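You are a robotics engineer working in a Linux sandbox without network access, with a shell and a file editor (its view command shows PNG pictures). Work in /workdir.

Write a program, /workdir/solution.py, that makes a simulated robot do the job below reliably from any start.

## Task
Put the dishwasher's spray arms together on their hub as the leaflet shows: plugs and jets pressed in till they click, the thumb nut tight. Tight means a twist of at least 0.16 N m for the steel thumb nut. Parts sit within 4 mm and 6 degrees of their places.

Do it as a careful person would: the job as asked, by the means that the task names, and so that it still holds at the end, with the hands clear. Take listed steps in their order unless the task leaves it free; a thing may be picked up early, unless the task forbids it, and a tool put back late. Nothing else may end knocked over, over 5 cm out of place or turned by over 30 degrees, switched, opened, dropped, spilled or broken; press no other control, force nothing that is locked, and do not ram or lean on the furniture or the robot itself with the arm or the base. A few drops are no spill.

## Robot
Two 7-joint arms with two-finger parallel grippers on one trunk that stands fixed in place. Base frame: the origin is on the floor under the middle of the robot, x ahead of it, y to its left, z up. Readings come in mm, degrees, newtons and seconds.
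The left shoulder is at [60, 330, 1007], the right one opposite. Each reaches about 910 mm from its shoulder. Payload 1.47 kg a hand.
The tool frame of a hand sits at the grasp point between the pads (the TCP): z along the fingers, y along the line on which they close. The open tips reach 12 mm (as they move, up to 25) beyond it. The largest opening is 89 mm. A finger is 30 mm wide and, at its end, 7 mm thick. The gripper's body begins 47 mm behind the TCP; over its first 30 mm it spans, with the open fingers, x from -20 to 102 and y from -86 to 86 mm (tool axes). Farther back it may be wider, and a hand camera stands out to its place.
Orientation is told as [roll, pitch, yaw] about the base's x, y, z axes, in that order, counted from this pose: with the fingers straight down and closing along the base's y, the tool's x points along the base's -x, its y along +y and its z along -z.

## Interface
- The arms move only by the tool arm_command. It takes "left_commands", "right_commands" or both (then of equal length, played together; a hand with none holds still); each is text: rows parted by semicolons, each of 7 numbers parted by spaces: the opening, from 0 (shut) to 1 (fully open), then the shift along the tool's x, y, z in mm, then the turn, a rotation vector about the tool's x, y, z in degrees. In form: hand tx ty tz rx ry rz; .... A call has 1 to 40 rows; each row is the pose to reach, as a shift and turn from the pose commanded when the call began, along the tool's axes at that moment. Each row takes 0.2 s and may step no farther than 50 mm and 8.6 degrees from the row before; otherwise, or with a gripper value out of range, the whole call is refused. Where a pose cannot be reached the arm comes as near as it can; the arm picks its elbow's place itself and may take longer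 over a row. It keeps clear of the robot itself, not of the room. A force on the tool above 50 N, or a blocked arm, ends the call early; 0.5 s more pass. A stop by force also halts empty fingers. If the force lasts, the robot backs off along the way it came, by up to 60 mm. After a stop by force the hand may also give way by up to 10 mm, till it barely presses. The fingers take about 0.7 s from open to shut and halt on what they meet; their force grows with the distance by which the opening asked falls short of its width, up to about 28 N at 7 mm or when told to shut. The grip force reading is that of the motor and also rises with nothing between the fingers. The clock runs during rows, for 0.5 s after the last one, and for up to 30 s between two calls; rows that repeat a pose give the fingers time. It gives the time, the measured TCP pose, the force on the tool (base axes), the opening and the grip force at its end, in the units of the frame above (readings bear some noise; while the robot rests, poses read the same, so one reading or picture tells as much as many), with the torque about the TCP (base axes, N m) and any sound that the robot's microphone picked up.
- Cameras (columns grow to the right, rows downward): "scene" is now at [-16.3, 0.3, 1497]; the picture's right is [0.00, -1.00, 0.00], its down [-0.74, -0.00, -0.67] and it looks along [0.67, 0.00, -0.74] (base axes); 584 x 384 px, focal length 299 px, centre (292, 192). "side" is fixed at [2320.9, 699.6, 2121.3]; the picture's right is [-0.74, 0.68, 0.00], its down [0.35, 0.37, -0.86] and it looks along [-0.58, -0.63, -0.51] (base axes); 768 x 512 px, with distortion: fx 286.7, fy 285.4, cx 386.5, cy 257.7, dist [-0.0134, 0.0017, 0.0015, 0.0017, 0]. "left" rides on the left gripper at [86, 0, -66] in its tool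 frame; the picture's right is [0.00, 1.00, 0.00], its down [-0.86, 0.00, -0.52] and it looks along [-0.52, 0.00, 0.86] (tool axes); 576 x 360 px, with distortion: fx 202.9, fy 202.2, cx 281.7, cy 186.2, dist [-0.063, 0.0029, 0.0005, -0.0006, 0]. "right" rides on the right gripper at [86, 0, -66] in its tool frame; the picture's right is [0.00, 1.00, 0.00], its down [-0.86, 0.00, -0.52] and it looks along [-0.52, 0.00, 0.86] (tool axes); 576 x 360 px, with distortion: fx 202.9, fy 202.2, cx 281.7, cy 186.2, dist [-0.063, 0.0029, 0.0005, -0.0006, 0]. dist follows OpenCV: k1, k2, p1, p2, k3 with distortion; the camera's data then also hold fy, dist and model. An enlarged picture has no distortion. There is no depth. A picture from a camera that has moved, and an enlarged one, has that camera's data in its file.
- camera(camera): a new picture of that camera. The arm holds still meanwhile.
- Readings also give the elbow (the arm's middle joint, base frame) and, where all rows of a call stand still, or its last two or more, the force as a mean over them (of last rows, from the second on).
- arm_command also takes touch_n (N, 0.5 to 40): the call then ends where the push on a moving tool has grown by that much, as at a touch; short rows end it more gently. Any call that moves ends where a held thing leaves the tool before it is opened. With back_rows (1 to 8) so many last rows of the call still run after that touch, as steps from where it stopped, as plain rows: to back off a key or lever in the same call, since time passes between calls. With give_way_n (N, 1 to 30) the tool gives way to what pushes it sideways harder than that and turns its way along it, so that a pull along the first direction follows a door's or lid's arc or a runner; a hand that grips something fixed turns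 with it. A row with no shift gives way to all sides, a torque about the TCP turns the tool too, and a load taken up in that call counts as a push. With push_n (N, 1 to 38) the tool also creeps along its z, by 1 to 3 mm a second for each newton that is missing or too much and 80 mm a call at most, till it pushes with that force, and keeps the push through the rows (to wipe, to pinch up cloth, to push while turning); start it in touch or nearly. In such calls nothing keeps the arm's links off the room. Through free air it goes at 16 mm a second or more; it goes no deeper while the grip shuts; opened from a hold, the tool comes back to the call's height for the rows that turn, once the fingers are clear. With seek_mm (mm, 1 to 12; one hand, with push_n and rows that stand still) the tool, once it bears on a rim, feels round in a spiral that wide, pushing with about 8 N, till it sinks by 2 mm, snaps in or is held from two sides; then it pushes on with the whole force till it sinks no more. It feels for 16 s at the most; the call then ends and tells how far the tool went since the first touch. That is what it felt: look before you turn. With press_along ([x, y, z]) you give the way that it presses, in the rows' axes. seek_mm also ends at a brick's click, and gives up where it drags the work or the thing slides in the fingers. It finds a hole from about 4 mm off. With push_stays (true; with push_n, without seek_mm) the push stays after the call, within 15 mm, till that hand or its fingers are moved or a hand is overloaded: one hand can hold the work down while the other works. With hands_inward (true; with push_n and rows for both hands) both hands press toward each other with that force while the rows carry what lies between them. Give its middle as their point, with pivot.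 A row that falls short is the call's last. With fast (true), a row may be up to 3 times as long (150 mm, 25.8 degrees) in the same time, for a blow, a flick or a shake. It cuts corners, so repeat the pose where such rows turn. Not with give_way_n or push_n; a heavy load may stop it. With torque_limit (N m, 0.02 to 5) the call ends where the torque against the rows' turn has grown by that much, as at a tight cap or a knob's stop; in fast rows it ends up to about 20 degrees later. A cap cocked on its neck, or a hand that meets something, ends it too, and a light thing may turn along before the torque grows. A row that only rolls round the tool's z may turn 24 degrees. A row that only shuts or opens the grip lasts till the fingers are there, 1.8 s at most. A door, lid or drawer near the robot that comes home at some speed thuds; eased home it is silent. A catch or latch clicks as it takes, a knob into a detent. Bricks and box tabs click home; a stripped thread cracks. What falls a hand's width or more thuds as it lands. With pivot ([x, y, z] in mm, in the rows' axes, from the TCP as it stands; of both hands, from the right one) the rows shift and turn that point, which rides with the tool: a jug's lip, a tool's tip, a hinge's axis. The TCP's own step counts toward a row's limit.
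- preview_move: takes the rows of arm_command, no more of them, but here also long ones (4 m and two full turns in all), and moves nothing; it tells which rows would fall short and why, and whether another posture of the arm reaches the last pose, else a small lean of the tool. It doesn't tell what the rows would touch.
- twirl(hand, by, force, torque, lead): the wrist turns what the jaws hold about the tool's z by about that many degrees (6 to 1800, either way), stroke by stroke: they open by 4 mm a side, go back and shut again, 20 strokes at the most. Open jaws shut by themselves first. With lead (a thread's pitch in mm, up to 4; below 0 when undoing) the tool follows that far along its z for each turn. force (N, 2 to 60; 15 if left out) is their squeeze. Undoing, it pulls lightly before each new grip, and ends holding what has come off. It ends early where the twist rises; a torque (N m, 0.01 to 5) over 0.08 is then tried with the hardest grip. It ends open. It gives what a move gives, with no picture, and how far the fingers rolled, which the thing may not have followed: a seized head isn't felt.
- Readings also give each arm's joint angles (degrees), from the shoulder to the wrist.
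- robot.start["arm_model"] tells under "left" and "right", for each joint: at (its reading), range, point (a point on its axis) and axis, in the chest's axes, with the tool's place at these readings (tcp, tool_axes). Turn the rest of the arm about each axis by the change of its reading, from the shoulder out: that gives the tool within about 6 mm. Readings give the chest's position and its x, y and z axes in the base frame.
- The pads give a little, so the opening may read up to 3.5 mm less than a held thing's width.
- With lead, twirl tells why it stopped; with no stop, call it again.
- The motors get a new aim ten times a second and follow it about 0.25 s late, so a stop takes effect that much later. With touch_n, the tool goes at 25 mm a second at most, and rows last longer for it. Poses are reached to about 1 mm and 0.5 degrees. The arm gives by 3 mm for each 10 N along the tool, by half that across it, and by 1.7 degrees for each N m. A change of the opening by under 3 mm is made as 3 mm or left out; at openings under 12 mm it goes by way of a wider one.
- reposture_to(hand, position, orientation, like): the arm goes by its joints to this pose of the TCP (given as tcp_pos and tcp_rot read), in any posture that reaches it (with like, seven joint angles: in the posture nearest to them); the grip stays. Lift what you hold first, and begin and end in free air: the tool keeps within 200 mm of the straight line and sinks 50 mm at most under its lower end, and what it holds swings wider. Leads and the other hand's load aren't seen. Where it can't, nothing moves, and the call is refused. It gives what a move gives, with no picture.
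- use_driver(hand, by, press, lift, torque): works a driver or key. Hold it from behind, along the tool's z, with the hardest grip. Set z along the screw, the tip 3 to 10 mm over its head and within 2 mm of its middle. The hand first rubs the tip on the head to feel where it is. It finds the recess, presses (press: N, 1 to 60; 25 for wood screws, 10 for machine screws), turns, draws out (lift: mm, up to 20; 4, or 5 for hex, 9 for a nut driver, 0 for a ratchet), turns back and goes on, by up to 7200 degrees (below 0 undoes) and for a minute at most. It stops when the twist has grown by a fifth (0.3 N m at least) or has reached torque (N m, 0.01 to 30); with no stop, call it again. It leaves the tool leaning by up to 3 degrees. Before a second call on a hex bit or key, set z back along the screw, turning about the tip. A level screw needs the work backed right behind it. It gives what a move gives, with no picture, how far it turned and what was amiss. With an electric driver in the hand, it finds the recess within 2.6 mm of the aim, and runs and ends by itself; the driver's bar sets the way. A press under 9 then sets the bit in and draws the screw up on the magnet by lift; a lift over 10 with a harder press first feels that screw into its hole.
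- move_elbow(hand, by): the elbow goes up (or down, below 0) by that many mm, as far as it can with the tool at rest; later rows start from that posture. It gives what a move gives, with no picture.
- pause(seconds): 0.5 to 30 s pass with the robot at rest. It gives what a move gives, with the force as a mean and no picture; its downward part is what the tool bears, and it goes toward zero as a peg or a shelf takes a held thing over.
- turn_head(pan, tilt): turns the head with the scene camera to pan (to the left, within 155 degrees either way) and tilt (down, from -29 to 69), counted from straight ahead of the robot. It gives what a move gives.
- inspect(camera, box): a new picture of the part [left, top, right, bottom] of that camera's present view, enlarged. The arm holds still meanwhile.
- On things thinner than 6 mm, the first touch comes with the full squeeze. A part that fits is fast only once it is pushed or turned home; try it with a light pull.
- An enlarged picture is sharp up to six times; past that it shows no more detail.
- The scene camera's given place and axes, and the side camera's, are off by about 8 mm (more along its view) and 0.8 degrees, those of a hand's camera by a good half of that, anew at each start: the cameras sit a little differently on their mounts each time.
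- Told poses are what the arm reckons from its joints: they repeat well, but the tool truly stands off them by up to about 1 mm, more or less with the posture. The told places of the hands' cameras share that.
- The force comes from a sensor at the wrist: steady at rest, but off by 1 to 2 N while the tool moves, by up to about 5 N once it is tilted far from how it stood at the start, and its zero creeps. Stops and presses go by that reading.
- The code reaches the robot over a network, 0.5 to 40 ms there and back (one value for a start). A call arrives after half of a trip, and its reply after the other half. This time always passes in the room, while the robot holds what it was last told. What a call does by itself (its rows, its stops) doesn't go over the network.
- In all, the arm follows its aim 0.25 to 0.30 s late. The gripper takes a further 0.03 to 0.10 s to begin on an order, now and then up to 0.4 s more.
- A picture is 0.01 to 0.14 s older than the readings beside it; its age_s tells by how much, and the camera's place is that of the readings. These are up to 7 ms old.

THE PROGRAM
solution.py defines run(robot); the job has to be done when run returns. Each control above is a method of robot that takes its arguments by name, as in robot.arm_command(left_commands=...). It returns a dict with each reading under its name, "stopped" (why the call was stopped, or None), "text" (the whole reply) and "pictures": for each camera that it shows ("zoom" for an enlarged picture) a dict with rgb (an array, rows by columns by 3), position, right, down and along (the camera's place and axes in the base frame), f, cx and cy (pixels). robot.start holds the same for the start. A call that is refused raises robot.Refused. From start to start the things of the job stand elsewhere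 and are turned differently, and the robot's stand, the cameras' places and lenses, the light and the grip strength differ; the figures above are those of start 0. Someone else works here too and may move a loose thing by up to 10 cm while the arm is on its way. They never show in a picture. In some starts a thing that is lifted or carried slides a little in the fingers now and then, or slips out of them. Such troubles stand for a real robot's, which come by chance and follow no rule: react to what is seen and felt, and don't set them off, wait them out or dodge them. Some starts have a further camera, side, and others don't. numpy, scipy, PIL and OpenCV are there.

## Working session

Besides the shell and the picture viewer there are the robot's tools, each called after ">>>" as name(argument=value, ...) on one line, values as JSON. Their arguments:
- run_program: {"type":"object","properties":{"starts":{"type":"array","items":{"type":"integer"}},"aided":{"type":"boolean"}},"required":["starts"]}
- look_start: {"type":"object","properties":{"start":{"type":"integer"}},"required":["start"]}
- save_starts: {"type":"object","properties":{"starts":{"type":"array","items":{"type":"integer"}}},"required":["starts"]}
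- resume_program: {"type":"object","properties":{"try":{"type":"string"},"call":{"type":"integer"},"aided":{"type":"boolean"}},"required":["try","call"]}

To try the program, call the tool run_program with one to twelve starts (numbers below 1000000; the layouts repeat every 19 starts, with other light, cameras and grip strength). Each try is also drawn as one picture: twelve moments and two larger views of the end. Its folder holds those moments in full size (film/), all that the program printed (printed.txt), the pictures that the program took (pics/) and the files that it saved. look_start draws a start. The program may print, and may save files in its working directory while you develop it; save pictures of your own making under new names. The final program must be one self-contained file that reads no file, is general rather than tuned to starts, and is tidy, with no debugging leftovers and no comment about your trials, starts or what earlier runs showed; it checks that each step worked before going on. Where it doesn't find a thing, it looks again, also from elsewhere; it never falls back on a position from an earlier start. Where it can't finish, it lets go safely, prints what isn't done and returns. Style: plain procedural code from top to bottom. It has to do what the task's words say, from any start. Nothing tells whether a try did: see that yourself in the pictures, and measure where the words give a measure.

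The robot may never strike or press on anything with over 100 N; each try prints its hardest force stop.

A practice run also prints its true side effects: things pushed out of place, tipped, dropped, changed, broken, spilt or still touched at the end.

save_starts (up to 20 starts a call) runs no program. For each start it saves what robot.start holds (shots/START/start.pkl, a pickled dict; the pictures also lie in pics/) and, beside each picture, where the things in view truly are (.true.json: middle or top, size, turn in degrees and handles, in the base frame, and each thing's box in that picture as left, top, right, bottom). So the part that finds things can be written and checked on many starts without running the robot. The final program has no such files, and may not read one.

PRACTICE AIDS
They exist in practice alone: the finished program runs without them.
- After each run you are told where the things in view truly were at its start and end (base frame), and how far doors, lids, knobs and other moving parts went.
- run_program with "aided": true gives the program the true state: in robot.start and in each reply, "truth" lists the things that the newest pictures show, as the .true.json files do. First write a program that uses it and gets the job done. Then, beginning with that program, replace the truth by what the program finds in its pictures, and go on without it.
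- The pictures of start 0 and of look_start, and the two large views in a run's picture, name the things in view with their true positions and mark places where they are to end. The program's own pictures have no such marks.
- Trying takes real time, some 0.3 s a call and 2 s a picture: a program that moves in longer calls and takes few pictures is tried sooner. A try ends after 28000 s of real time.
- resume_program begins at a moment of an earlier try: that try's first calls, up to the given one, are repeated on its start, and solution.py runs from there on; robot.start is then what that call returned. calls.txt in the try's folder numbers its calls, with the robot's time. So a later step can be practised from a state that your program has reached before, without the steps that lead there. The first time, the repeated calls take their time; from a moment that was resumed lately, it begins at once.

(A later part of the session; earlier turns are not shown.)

```bash
cd /workdir && cat src/20_fit.py src/30_motion.py
```

```text
# ---------------------------------------------------------------- fitting shapes to pictures

def placed(shape, p, R):
    """A shape's drums, moved by p and R."""
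    return [(p + R @ foot, R @ axis, length, radius) for foot, axis, length, radius in shape]


def hidden(points, eye, drums):
    """Which points have one of the drums between them and the eye."""
    result = np.zeros(len(points), bool)
    sight = eye - points
    for foot, axis, length, radius in drums:
        if length < 1:
            continue
        height, climb = (points - foot) @ axis, sight @ axis + 1e-9
        off, drift = points - foot - np.outer(height, axis), sight - np.outer(climb, axis)
        a, b = (drift * drift).sum(1) + 1e-9, (off * drift).sum(1)
        root = np.sqrt(np.maximum(b * b - a * ((off * off).sum(1) - (radius - 0.25) ** 2), 0))
        ends = np.sort([(0.25 - height) / climb, (length - 0.25 - height) / climb], axis=0)
        enter = np.maximum(np.maximum((-b - root) / a, ends[0]), 0)
        result |= enter < np.minimum(np.minimum((root - b) / a, ends[1]), 1)
    return result


def outline(drums, eye, screens, spacing):
    """Points and tangents of the rims and flanks of the drums that the eye can see."""
    points, tangents = [], []
    for foot, axis, length, radius in drums:
        across = np.cross(axis, eye - foot) + 1e-9
        across /= np.linalg.norm(across)
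        facing = np.cross(across, axis)
        count = int(np.clip(2 * np.pi * radius / spacing, 12, 80))
        angles = (np.arange(count)[:, None] + 0.5) * 2 * np.pi / count
        for height in {0, length}:
            points.append(foot + height * axis + radius * (np.cos(angles) * facing + np.sin(angles) * across))
            tangents.append(np.cos(angles) * across - np.sin(angles) * facing)
        near = radius / ((eye - foot) @ facing + 1e-9)
        if length > 4 and near < 0.9:
            count = int(np.clip(length / spacing / 2, 2, 100))
            heights = (np.arange(count)[:, None] + 0.5) * length / count
            for side in (-across, across):
                points.append(foot + heights * axis + radius * (near * facing + np.sqrt(1 - near * near) * side))
                tangents.append(np.tile(axis, (count, 1)))
    points, tangents = np.vstack(points), np.vstack(tangents)
    seen = ~hidden(points, eye, list(drums) + list(screens))
    return points[seen], tangents[seen]


def project(view, points):
    d = (points - view['eye']) @ view['axes'].T
    return view['centre'] + view['f'] * d[..., :2] / np.maximum(d[..., 2:], 1.0)


def in_picture(view, points):
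    pixels = project(view, points)
    return ((pixels > 0) & (pixels < view['free'].shape[::-1])).all(-1)


def sight_point(view, pixel, z):
    """Where the line of sight through a pixel meets the height z."""
    ray = np.append((pixel - view['centre']) / view['f'], 1.0) @ view['axes']
    return view['eye'] + ray * (z - view['eye'][2]) / min(ray[2], -0.01)


def pixel_size(view, point):
    return max((point - view['eye']) @ view['axes'][2], 30.0) / view['f']


def normals_in(view, points, tangents):
    along = project(view, points + 0.1 * tangents) - project(view, points)
    return along[:, ::-1] * [1, -1] / (np.linalg.norm(along, axis=1, keepdims=True) + 1e-9)


def sample(image, pixels):
    """The image's values at these pixels; zero outside it."""
    flat = (pixels.reshape(-1, pixels.shape[-2], 2) - 0.5).astype(np.float32)
    return cv2.remap(image, flat, None, cv2.INTER_LINEAR).reshape(pixels.shape[:-1] + image.shape[2:])


def edge_field(view, blur):
    """Per pixel: the strength (0 to 1) of the edge there, as a vector at twice its normal's angle."""
    blur = max(0.7, round(blur * 2) / 2)
    if blur not in view['fields']:
        image = cv2.GaussianBlur(view['tone'], (0, 0), blur)
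        gx, gy = (cv2.Sobel(image, -1, dx, 1 - dx, scale=0.125) for dx in (1, 0))
        xx, xy, yy = (gx * gx).sum(2), (gx * gy).sum(2), (gy * gy).sum(2)
        floor = 4 * np.median(xx + yy) + (0.012 / blur) ** 2
        view['fields'][blur] = np.dstack([xx - yy, 2 * xy]) / (xx + yy + floor)[..., None]
    return view['fields'][blur]


def sweep(view, shape, p, R, reach, step, screens=(), plane=(X, Y)):
    """Slides a shape's outline over a grid round p. Gives the places and how well each lies on edges."""
    points, tangents = outline(placed(shape, p, R), view['eye'], screens, 3 * step)
    ticks = np.arange(-(reach // step), reach // step + 1) * step
    shifts = ticks[:, None, None] * plane[0] + ticks[None, :, None] * plane[1]
    inside = in_picture(view, points)
    if inside.sum() < 4:
        return p + shifts, np.zeros(shifts.shape[:2])
    points, tangents = points[inside], tangents[inside]
    n = normals_in(view, points, tangents)
    doubled = np.column_stack([n[:, 0] ** 2 - n[:, 1] ** 2, 2 * n[:, 0] * n[:, 1]])
    pixels = project(view, points + shifts[:, :, None])
    free = sample(view['free'], pixels)
    match = (sample(edge_field(view, 0.6 * step / pixel_size(view, p)), pixels) * doubled).sum(-1) * free
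    return p + shifts, match.sum(-1) / np.maximum(free.sum(-1), 0.6 * len(points))


def best_of(view, shape, poses, reach, step, screens=(), plane=(X, Y)):
    """The best (score, p, R) of the sweeps round several poses."""
    best = (-1.0,) + tuple(poses[0])
    for p, R in poses:
        places, scores = sweep(view, shape, p, R, reach, step, screens, plane)
        if scores.max() > best[0]:
            best = scores.max(), places.reshape(-1, 3)[scores.argmax()], R
    return best


def find_edges(view, points, tangents, span):
    """Per outline point: its pixel, its normal, the way to the nearest clear edge, and that edge's strength."""
    pixels, normals = project(view, points), normals_in(view, points, tangents)
    ticks = np.arange(-np.ceil(2 * span) - 3, np.ceil(2 * span) + 4) / 2
    probes = pixels[:, None] + normals[:, None] * ticks[:, None]
    sideways = normals[:, None, ::-1] * [1.5, -1.5]
    profile = sum(sample(view['smooth'], probes + k * sideways) for k in (-1, 0, 1)) / 3
    slope = np.linalg.norm(profile[:, 4:] - profile[:, :-4], axis=2) / 2
    ticks = ticks[2:-2]
    middle = slope[:, 1:-1]
    peaks = (middle >= slope[:, :-2]) & (middle > slope[:, 2:])
    pick = (peaks * middle * np.exp(-1.2 * (ticks[1:-1] / span) ** 2)).argmax(1)
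    row = np.arange(len(points))
    before, top, after = slope[row, pick], middle[row, pick], slope[row, pick + 2]
    way = ticks[pick + 1] + 0.25 * np.clip((after - before) / (2 * top - before - after + 1e-9), -1, 1)
    strength = peaks[row, pick] * top ** 2 / (top ** 2 + view['grain'] ** 2)
    return pixels, normals, way, strength


def fit(view, shape, p, R, freedom, screens=(), frame=np.eye(3), span=2.5):
    """Pulls a shape onto the picture's edges. Gives (quality, p, R).

    freedom tells how far it may plausibly shift along (mm) and turn about (degrees) the frame's axes;
    quality is the share of its outline that ends up on an edge."""
    freedom, total, quality = np.array(freedom, float), np.zeros(6), 0.0
    size = pixel_size(view, p)
    for reach in (span, span, 0.7 * span, 0.45 * span, 0.8, 0.8, 0.6, 0.6):
        points, tangents = outline(placed(shape, p, R), view['eye'], screens, 7 * size)
        count = in_picture(view, points).sum()
        free = sample(view['free'], project(view, points)) > 0.9 if count else []
        if np.sum(free) < 12:
            return 0.0, p, R
        points, tangents = points[free], tangents[free]
        reach = max(reach / size, 2.0)
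        pixels, normals, way, strength = find_edges(view, points, tangents, reach)
        motions = list(frame.T) + [np.cross(axis, points - p) * np.pi / 180 for axis in frame.T]
        slopes = np.column_stack([((project(view, points + 0.1 * m) - pixels) * normals).sum(1) * 10
                                  for m in motions]) * freedom
        change = np.zeros(6)
        for _ in range(4):
            weight = strength / (1 + ((way - slopes @ change) / (0.4 * reach)) ** 2) ** 2 * (size / 0.6) ** 2
            change = np.linalg.solve(slopes.T @ (slopes * weight[:, None]) + np.eye(6),
                                     slopes.T @ (weight * way) - total)
        total += change
        p, R = p + frame @ (change * freedom)[:3], turn(frame @ (change * freedom)[3:], 1) @ R
        close = np.exp(-((way - slopes @ change) / max(0.5 / size, 1.0)) ** 2)
        quality = (strength * close).sum() / max(len(points), 0.5 * count)
    return quality, p, R


def make_view(picture, correction):
    """Readies a picture for fitting, with the camera's place corrected."""
    axes = np.array([picture['right'], picture['down'], picture['along']], float)
    tone = np.sqrt(np.asarray(picture['rgb'], np.float32) / 255 + 0.01)
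    smooth = cv2.GaussianBlur(tone, (0, 0), 1.0)
    return {'eye': np.array(picture['position'], float) + correction[:3] @ axes,
            'axes': turn(correction[3:], 1).T @ axes, 'f': picture['f'],
            'centre': np.array([picture['cx'], picture['cy']]), 'rgb': picture['rgb'], 'tone': tone,
            'smooth': smooth, 'fields': {}, 'free': np.ones(tone.shape[:2], np.float32),
            'grain': 0.003 + 1.2 * np.median(np.linalg.norm(smooth[2:] - smooth[:-2], axis=2))}


def block_out(view, points):
    """Marks the hull of these points as a part of the picture that shows nothing of the table."""
    cv2.fillConvexPoly(view['free'], cv2.convexHull(project(view, points).astype(np.int32)), 0.0)


def block_hand(view, p, R, width):
    tip = tip_length(width)
    boxes = [(-20, 25, -90, 90, -80, -47)]
    for side in (-1, 1):
        for x, inner, outer, front in ((15.5, -0.5, 8, 0.5), (15.5, 4, 14, -14), (15, 2, 40, -36)):
            boxes.append((-x, x, side * (width / 2 + inner), side * (width / 2 + outer), -50, tip + front))
    for box in boxes:
        corners = np.array([[x, y, z] for x in box[0:2] for y in box[2:4] for z in box[4:6]], float)
        block_out(view, p + corners @ R.T)


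def solve_mount(sightings):
    """From one point's fits in many views: the camera's shift and turn on its mount, the point, the misfit."""
    def misses(unknown):
        result = []
        for eye, axes, point in sightings:
            told = axes @ (point - eye)
            miss = turn(unknown[3:6], 1) @ told + unknown[:3] - axes @ (unknown[6:] - eye)
            ray = told / np.linalg.norm(told)
            result.append((miss - 0.8 * ray * (miss @ ray)) / 0.4)
        return np.concatenate(result + [unknown[:3] / 4, unknown[3:6] / 0.45])
    best = least_squares(misses, np.append(np.zeros(6), sightings[0][2]), loss='soft_l1', f_scale=2.0)
    return best.x[:6], best.x[6:], 0.4 * np.abs(best.fun[:-6]).max()


# ---------------------------------------------------------------- moving

def call(control, **arguments):
    """Works one of the robot's controls, keeps its readings and counts the clicks heard."""
    reply = getattr(state['robot'], control)(**arguments)
    state['readings'].update(reply)
    for remark in reply['text'].lower().splitlines():
        if remark.startswith('heard'):
            state['clicks'] += remark.count('snap') + remark.count('click')
    return reply


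def reading(hand, name):
    return np.array(state['readings'][f'{hand}_{name}'], float)


def pose(hand):
    R = Rotation.from_euler('xyz', reading(hand, 'tcp_rot'), degrees=True).as_matrix()
    return reading(hand, 'tcp_pos'), R @ np.diag([-1.0, 1.0, -1.0])


def position(hand):
    return reading(hand, 'tcp_pos')


def rows(hand, poses):
    p0, R0 = pose(hand)
    opening = min(state['opening'][hand] / 88.8, 1.0)
    return '; '.join(' '.join(f'{v:.3f}' for v in (opening, *(p - p0) @ R0, *rotvec(R0.T @ R))) for p, R in poses)


def line(hand, p, R, step, hold):
    """Evenly spaced poses from where the hand is to p and R."""
    p0, R0 = pose(hand)
    swing = np.zeros(3) if R is None else rotvec(R @ R0.T)
    count = int(np.clip(np.ceil(max(np.linalg.norm(p - p0) / step, np.linalg.norm(swing) / 7)), 1, 40 - hold))
    return [(p0 + (p - p0) * k / count, turn(swing, k / count) @ R0) for k in [*range(1, count + 1)] + [count] * hold]


def follow(hand, poses, **options):
    """Runs the hand through the poses. Tells whether it was stopped on the way."""
    reply = call('arm_command', **{hand + '_commands': rows(hand, poses)}, **options)
    check_held(hand)
    return bool(reply['stopped'])


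def both_follow(paths, **options):
    call('arm_command', **{hand + '_commands': rows(hand, paths[hand]) for hand in HANDS}, **options)


def check_held(hand):
    held = state['held'][hand]
    if held and reading(hand, 'gripper_width') < 0.6 * WIDTH[held['name']]:
        state['held'][hand] = None
        raise Trouble(f"the {held['name']} slipped out of the fingers")


def move(hand, p, R=None, step=30, hold=1, **options):
    return follow(hand, line(hand, p, R, step, hold), **options)


def shift(hand, by, **options):
    return move(hand, position(hand) + by, **options)


def set_fingers(hand, opening):
    state['opening'][hand] = opening
    if opening:
        state['held'][hand] = None
    follow(hand, [pose(hand)])
    return reading(hand, 'gripper_width')


def reposture(hand, p, R):
    """Goes to a pose by the joints, in the posture with the elbow up and the wrist unwound.

    Long straight moves would wind the arm up, where they pass near a singular posture."""
    angles = Rotation.from_matrix(R @ np.diag([-1.0, 1.0, -1.0])).as_euler('xyz', degrees=True)
    toward = radial(hand, p - WRIST * R[:, 2])
    like = [-SIDE[hand] * toward, 20, 0, 110, 0, 25, SIDE[hand] * np.clip(wrap(bearing(R[:, 0]) - toward), -170, 170)]
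    for _ in range(2):
        try:
            call('reposture_to', hand=hand, position=p.tolist(), orientation=angles.tolist(), like=like)
            break
        except state['robot'].Refused:
            call('move_elbow', hand=hand, by=120)
    else:
        move(hand, p, R)
    check_held(hand)


def arrive(hand, p, R, step=30):
    """A straight move that has to get there."""
    move(hand, p, R, step)
    if np.linalg.norm(position(hand) - p) > 3:
        move(hand, p, R, step)
    if np.linalg.norm(position(hand) - p) > 6 or np.linalg.norm(rotvec(R @ pose(hand)[1].T)) > 4:
        raise Trouble(f'the {hand} hand did not get to where it was sent')


def rise(hand):
    """Lifts the hand to a height at which it and its load clear all that is on the table."""
    lack = state['table'][hand] + CLEAR - position(hand)[2]
    if lack > 8:
        shift(hand, lack * Z, step=20, hold=0)


def cross(hand, p, R):
    """Rises and crosses the table by the joints, in legs so short that their arcs stay near the straight line."""
    rise(hand)
    p0, R0 = pose(hand)
    swing = rotvec(R @ R0.T)
    legs = 1 + int((np.linalg.norm(p - p0) + 3 * np.linalg.norm(swing)) / 350)
    for k in range(1, legs + 1):
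        reposture(hand, p0 + (p - p0) * k / legs, turn(swing, k / legs) @ R0)


def travel(hand, p, R, opening=None):
    """Goes to a pose by way of the clear height."""
    if np.linalg.norm(level(p - position(hand))) > 40 or np.linalg.norm(rotvec(R @ pose(hand)[1].T)) > 25:
        cross(hand, p + max(state['table'][hand] + CLEAR - p[2], 0) * Z, R)
    if np.linalg.norm(p - position(hand)) > 50:
        reposture(hand, p, R)
    state['opening'][hand] = opening or state['opening'][hand]
    arrive(hand, p, R)


def park(hand):
    """Takes the hand out of the way, to its own side."""
    p, R = np.array([470.0, 430.0 * SIDE[hand], 980.0]), leaning(10 * SIDE[hand], 15)
    if np.linalg.norm(position(hand) - p) > 20:
        cross(hand, p, R)


def creep(hand, p, R, direction, stations):
    """Comes up to a pose along a direction, mending the sideways error at each station short of it."""
    for short in stations:
        arrive(hand, p - short * direction, R, step=15)


def note_free_force(hand):
    state['free force'][hand] = reading(hand, 'ft_force')


def unload(hand):
    """Gives way to the force on the hand till it is about gone, so that nothing springs when the fingers open."""
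    for _ in range(8):
        load = reading(hand, 'ft_force') - state['free force'][hand]
        if np.linalg.norm(load) < 3:
            return
        shift(hand, 0.55 * load, step=5)
```

```bash
cd /workdir && cat src/40_see.py
```

```text
# ---------------------------------------------------------------- seeing

def note_lens(hand):
    """Keeps the hand camera's lens and its place on the tool."""
    picture = state['robot'].start['pictures'].get(hand) or call('camera', camera=hand)['pictures'][hand]
    p, R = pose(hand)
    state['lens'][hand] = {
        'eye': (np.array(picture['position']) - p) @ R,
        'axes': np.array([picture['right'], picture['down'], picture['along']]) @ R,
        'f': picture['f'], 'centre': np.array([picture['cx'], picture['cy']]),
        'k1': picture.get('dist', [0.0])[0], 'size': np.array(picture['rgb'].shape[1::-1])}


def look(hand, at=None, half=None, into_hand=False):
    """An undistorted picture from the hand's camera: all of it, or some mm (half) round a point."""
    lens, (p, R) = state['lens'][hand], pose(hand)
    middle = extent = lens['size'] / 2
    if at is not None:
        d = lens['axes'] @ ((at - p) @ R - lens['eye'])
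        flat = np.clip(d[:2] / max(d[2], 30.0), -1.6, 1.6)
        extent = extent * np.clip(half * lens['f'] / max(d[2], 30.0) / extent[1], 1 / 6, 1)
        middle = np.clip(lens['centre'] + lens['f'] * flat * (1 + lens['k1'] * flat @ flat),
                         extent, lens['size'] - extent)
    box = [int(round(v)) for v in (*(middle - extent), *(middle + extent))]
    view = make_view(call('inspect', camera=hand, box=box)['pictures']['zoom'], state['correction'][hand])
    if not into_hand:
        block_hand(view, p, R, float(reading(hand, 'gripper_width')))
        held = state['held'][hand]
        for part in placed(SHAPES[held['name']], p + R @ held['p'], R @ held['R']) if held else []:
            foot, axis, length, radius = part
            points = outline([(foot - 1.5 * axis, axis, length + 3, radius + 1.5)], view['eye'], (), 4)[0]
            block_out(view, points[(points - view['eye']) @ view['axes'][2] > 10])
    return view


def lookouts(hand):
    """Takes the hand to one place after another from which its camera overlooks the table."""
    for x, y, z, toward in ((570, 200, 1010, 0), (640, 30, 1000, -20), (620, 380, 1000, 0), (700, 200, 980, -10)):
        travel(hand, np.array([x, y * SIDE[hand], z], float), leaning(toward * SIDE[hand], 33),
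               None if state['held'][hand] else 88.8)
        yield look(hand)


def colour_mask(view, kind):
    """Where the picture shows the green of the trays, the colour of a jet or the black of a plug."""
    r, g, b = cv2.split(cv2.GaussianBlur(np.asarray(view['rgb'], np.float32), (0, 0), 1.0) + 4)
    if kind == 'tray':
        return (g > 1.25 * r) & (g > 1.1 * b)
    if kind == 'blue jet':
        return (b > 1.6 * r) & (b > 1.25 * g)
    if kind == 'yellow jet':
        return (g > 1.55 * b) & (r > 0.95 * g) & (r < 1.9 * g)
    bright = np.maximum(np.maximum(r, g), b)
    return bright < 0.62 * cv2.medianBlur(np.minimum(bright, 255).astype(np.uint8), 61)


def on_table(point):
    return 420 < point[0] < 915 and abs(point[1]) < 600


def candidates(view, name, table):
    """Places in a wide picture where the middle of a part may be, the likeliest first."""
    found = []
    if name == 'plug' or 'jet' in name:
        mask = (colour_mask(view, name) & (view['free'] > 0)).astype(np.uint8)
        if name == 'plug':
            mask = cv2.morphologyEx(cv2.morphologyEx(mask, cv2.MORPH_CLOSE, np.ones((5, 5))),
                                    cv2.MORPH_OPEN, np.ones((6, 6)))
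        _, _, stats, centres = cv2.connectedComponentsWithStats(mask)
        for area, centre in zip(stats[1:, cv2.CC_STAT_AREA], centres[1:]):
            point = sight_point(view, centre + 0.5, table + 17)
            ratio = area * pixel_size(view, point) ** 2 / (0.85 * WIDTH[name] * HEIGHT[name])
            if 0.15 < ratio < 4:
                found.append((-abs(np.log(ratio)), point))
    else:
        shape = SHAPES[name] if name == 'hub' else SHAPES[name][:2]
        foot = table + (0 if name == 'hub' else TRAY_FLOOR)
        for x in range(480, 900, 120):
            for y in range(-540, 600, 120):
                places, scores = sweep(view, shape, np.array([x, y, foot]), np.eye(3), 62.5, 2.5)
                peaks = (scores > 0.12) & (scores == cv2.dilate(scores, np.ones((11, 11))))
                found += zip(scores[peaks], places[peaks] + HEIGHT.get(name, 0) / 2 * Z)
    chosen = []
    for _, point in sorted(found, key=lambda item: -item[0]):
        if on_table(point) and all(np.linalg.norm(point - other) > 20 for other in chosen):
            chosen.append(point)
    return chosen


def floor_under(view, point, table):
    """The height of what a part stands on: a tray's floor where green lies round it, else the table."""
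    around = np.array([point + 30 * heading(a) for a in range(0, 360, 10)])
    around[:, 2] = table
    pixels = project(view, around)
    green = sample(colour_mask(view, 'tray').astype(np.float32) * view['free'], pixels).sum()
    return table + TRAY_FLOOR * (green > 0.3 * sample(view['free'], pixels).sum())


def resting_poses(name, middle, floor):
    """The ways in which a part can rest at a place: a list of poses for each."""
    half = HEIGHT[name] / 2
    ways = [(0, half + (2 if 'jet' in name else 0), [0])]
    if name == 'plug' or 'jet' in name:
        ways += [(90, WIDTH[name] / 2, range(0, 360, 15)), (180, half, [0])]
    for tilt, height, yaws in ways:
        turns = [turn(Z, yaw) @ turn(Y, tilt) for yaw in yaws]
        yield [(level(middle) + (floor + height) * Z - half * R[:, 2], R) for R in turns]


def colour_share(view, name, p, R):
    """How much of what should be the part has its colour."""
    points = np.array([p + R @ [0, 0, h * HEIGHT[name]] for h in (0.5, 0.6, 0.7)])
    spread = np.array([a * view['axes'][0] + b * view['axes'][1] for a in (-1, 0, 1) for b in (-1, 0, 1)])
    pixels = project(view, (points[:, None] + 0.22 * WIDTH[name] * spread).reshape(-1, 3))
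    return sample(colour_mask(view, name).astype(np.float32), pixels).mean()


def best_yaw(view, shape, p, yaws, screens=()):
    return best_of(view, shape, [(p, turn(Z, yaw)) for yaw in yaws], 0, 2.5, screens)[2]


def examine(hand, name, middle, reach):
    """Takes a close look for a loose part round a place. Gives (quality, p, R)."""
    shape, arm = SHAPES[name], 'arm' in name
    view = look(hand, middle, WIDTH[name] * 0.7 + reach + 8)
    if not in_picture(view, np.array([middle + WIDTH[name] / 2 * heading(a) for a in range(0, 360, 45)])).all():
        return 0.0, middle, np.eye(3)
    floor = floor_under(view, middle, state['table'][hand])
    results = []
    for poses in resting_poses(name, middle, floor):
        _, p, R = best_of(view, shape[:2] if arm else shape, poses, reach, 1.0 if 'jet' in name else 1.5)
        results.append(fit(view, shape[:2] if arm else shape, p, R,
                           [3, 3, state['doubt'][hand], 0, 0, 8 * (len(poses) > 1)]))
    quality, p, R = max(results, key=lambda result: result[0])
    if 'jet' in name and colour_share(view, name, p, R) < 0.4:
        return 0.0, p, R
    if arm and quality > 0.4:
        view = look(hand, p + TUBE_HEIGHT * Z, 200)
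        R = best_yaw(view, shape, p, np.arange(-180, 0, 1.0))
        whole, _, R = fit(view, shape, p, R, [1.5, 1.5, 1, 0, 0, 2])
        quality = min(quality, 2 * whole)
    return quality, p, R


def middle_of(name, p, R):
    return p + HEIGHT[name] / 2 * R[:, 2]


def search(hand, name):
    """Looks the table over, from several places if need be, for a loose part. Gives its pose."""
    for view in lookouts(hand):
        best = (0.0,)
        for guess in candidates(view, name, state['table'][hand])[:4]:
            best = max(best, examine(hand, name, guess, 14), key=lambda result: result[0])
            if best[0] > 0.6:
                break
        if best[0] > 0.4:
            return best[1:]
    raise Trouble(f'no {name} was found')


def find_table(hand, name):
    """A first measure of the table's height, from how large a part of known size looks."""
    for view in lookouts(hand):
        best = (0.0,)
        for guess in candidates(view, name, state['table'][hand])[:3]:
            close, ray = look(hand, guess, 60), (guess - view['eye']) / (guess[2] - view['eye'][2])
            poses = [(guess + ray * up - HEIGHT[name] / 2 * Z, np.eye(3)) for up in range(-60, 61, 6)]
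            _, p, R = best_of(close, SHAPES[name][:2], poses, 12, 1.5)
            best = max(best, fit(close, SHAPES[name][:2], p, R, [4, 4, 8, 0, 0, 0]), key=lambda result: result[0])
        if best[0] > 0.5:
            return best[1]
    raise Trouble(f'no {name} was found')


def calibrate(hand, name):
    """Views one part from several sides, to learn how the camera really sits and how high the table is."""
    park(OTHER[hand])
    state['correction'][hand] = np.zeros(6)
    p = find_table(hand, name)
    top, lens, sightings = HEIGHT[name] * Z, state['lens'][hand], []
    circles = [drum(0, 0, part[3]) for part in SHAPES[name][:2]]
    point, toward = p + top, radial(hand, p)
    for yaw, lean, roll, distance in ((0, 22, 0, 280), (0, 12, 35, 210), (0, -14, 0, 210), (0, 12, -35, 210),
                                      (-60, 15, 0, 200), (0, 22, 0, 200), (60, 15, 0, 200)):
        R = turn(Z, toward + yaw) @ turn(X, roll) @ leaning(0, lean)
        move(hand, point - R @ (distance * lens['axes'][2] + lens['eye']), R, hold=2)
        view = look(hand, point, 42)
        ray = view['axes'][2]
        _, found, _ = best_of(view, circles, [(point + ray * d, np.eye(3)) for d in (-10, 0, 10)], 18, 1.5)
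        quality, found, _ = fit(view, circles, found, np.eye(3), [6, 6, 8, 0, 0, 0])
        if quality > 0.5:
            sightings.append((view['eye'], view['axes'], found))
    if len(sightings) < 6:
        raise Trouble(f'the {name} was lost from sight')
    correction, point, misfit = solve_mount(sightings)
    if misfit > 1.5:
        raise Trouble(f'the views of the {name} do not agree')
    state['correction'][hand], state['doubt'][hand] = correction, 1.0
    state['table'][hand] = point[2] - HEIGHT[name] - TRAY_FLOOR


def hub_at(hand):
    return level(state['hub']) + state['table'][hand] * Z


def see_hub(hand, near=None, reach=30):
    """Measures where the hub stands and how its arms are turned. Tells whether it was seen."""
    p = hub_at(hand) if near is None else near
    core = list(SHAPES['hub'])
    for name in state['mounted']:
        core += placed(SHAPES[name][:2], SEAT[name] * Z, np.eye(3))
    view = look(hand, p + 70 * Z, 125 + reach)
    _, p, _ = best_of(view, core, [(p, np.eye(3))], reach, 2.0)
    quality, p, _ = fit(view, core, p, np.eye(3), [3, 3, 1, 0, 0, 0])
    if quality < 0.3:
        return False
    top = [part for part in core if part[0][2] + part[2] > 80]
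    quality, p, _ = fit(look(hand, p + 120 * Z, 35), top, p, np.eye(3), [1.5, 1.5, 0.7, 0, 0, 0], span=1.5)
    if quality < 0.3:
        return False
    state['hub'] = p
    return True


def see_arms(hand):
    """Measures how the arms on the hub are turned."""
    if 'thick arm' not in state['mounted']:
        return
    hub = hub_at(hand)
    view = look(hand, hub + 90 * Z, 220)
    screens = placed(SHAPES['hub'], hub, np.eye(3))
    for name in ('thin arm', 'thick arm'):
        if name in state['mounted']:
            p, known = hub + SEAT[name] * Z, state['yaw'][name]
            R = best_yaw(view, SHAPES[name], p, known + np.arange(-90, 90, 1.0), screens)
            _, _, R = fit(view, SHAPES[name], p, R, [1, 1, 1, 0, 0, 1.5], screens)
            state['yaw'][name] = wrap(bearing(R[:, 0]) + 60, 180) - 60
            screens = screens + placed(SHAPES[name], p, R)


def search_hub(hand):
    """Looks the table over for the hub. Gives the wide picture in which it was found."""
    for view in lookouts(hand):
        for guess in candidates(view, 'hub', state['table'][hand])[:3]:
            if see_hub(hand, guess, 10):
                return view
    raise Trouble('the hub was not found')


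def see_held(hand):
    """Measures how the part sits in the fingers."""
    held, (p, R) = state['held'][hand], pose(hand)
    name = held['name']
    shape, middle = SHAPES[name], p + R @ middle_of(name, held['p'], held['R'])
    view = look(hand, middle, WIDTH[name] * 0.7 + 18, into_hand=True)
    across = np.cross(R[:, 1], middle - view['eye'])
    plane = across / np.linalg.norm(across), 0.15 * R[:, 1]
    _, q, Q = best_of(view, shape, [(p + R @ held['p'], R @ held['R'])], 12, 1.0, plane=plane)
    quality, q, Q = fit(view, shape, q, Q, [2, 1, 2, 0, 2, 0], frame=R, span=1.5)
    if quality < 0.25:
        raise Trouble(f'the {name} could not be made out in the fingers')
    held['p'], held['R'] = (q - p) @ R, R.T @ Q
```

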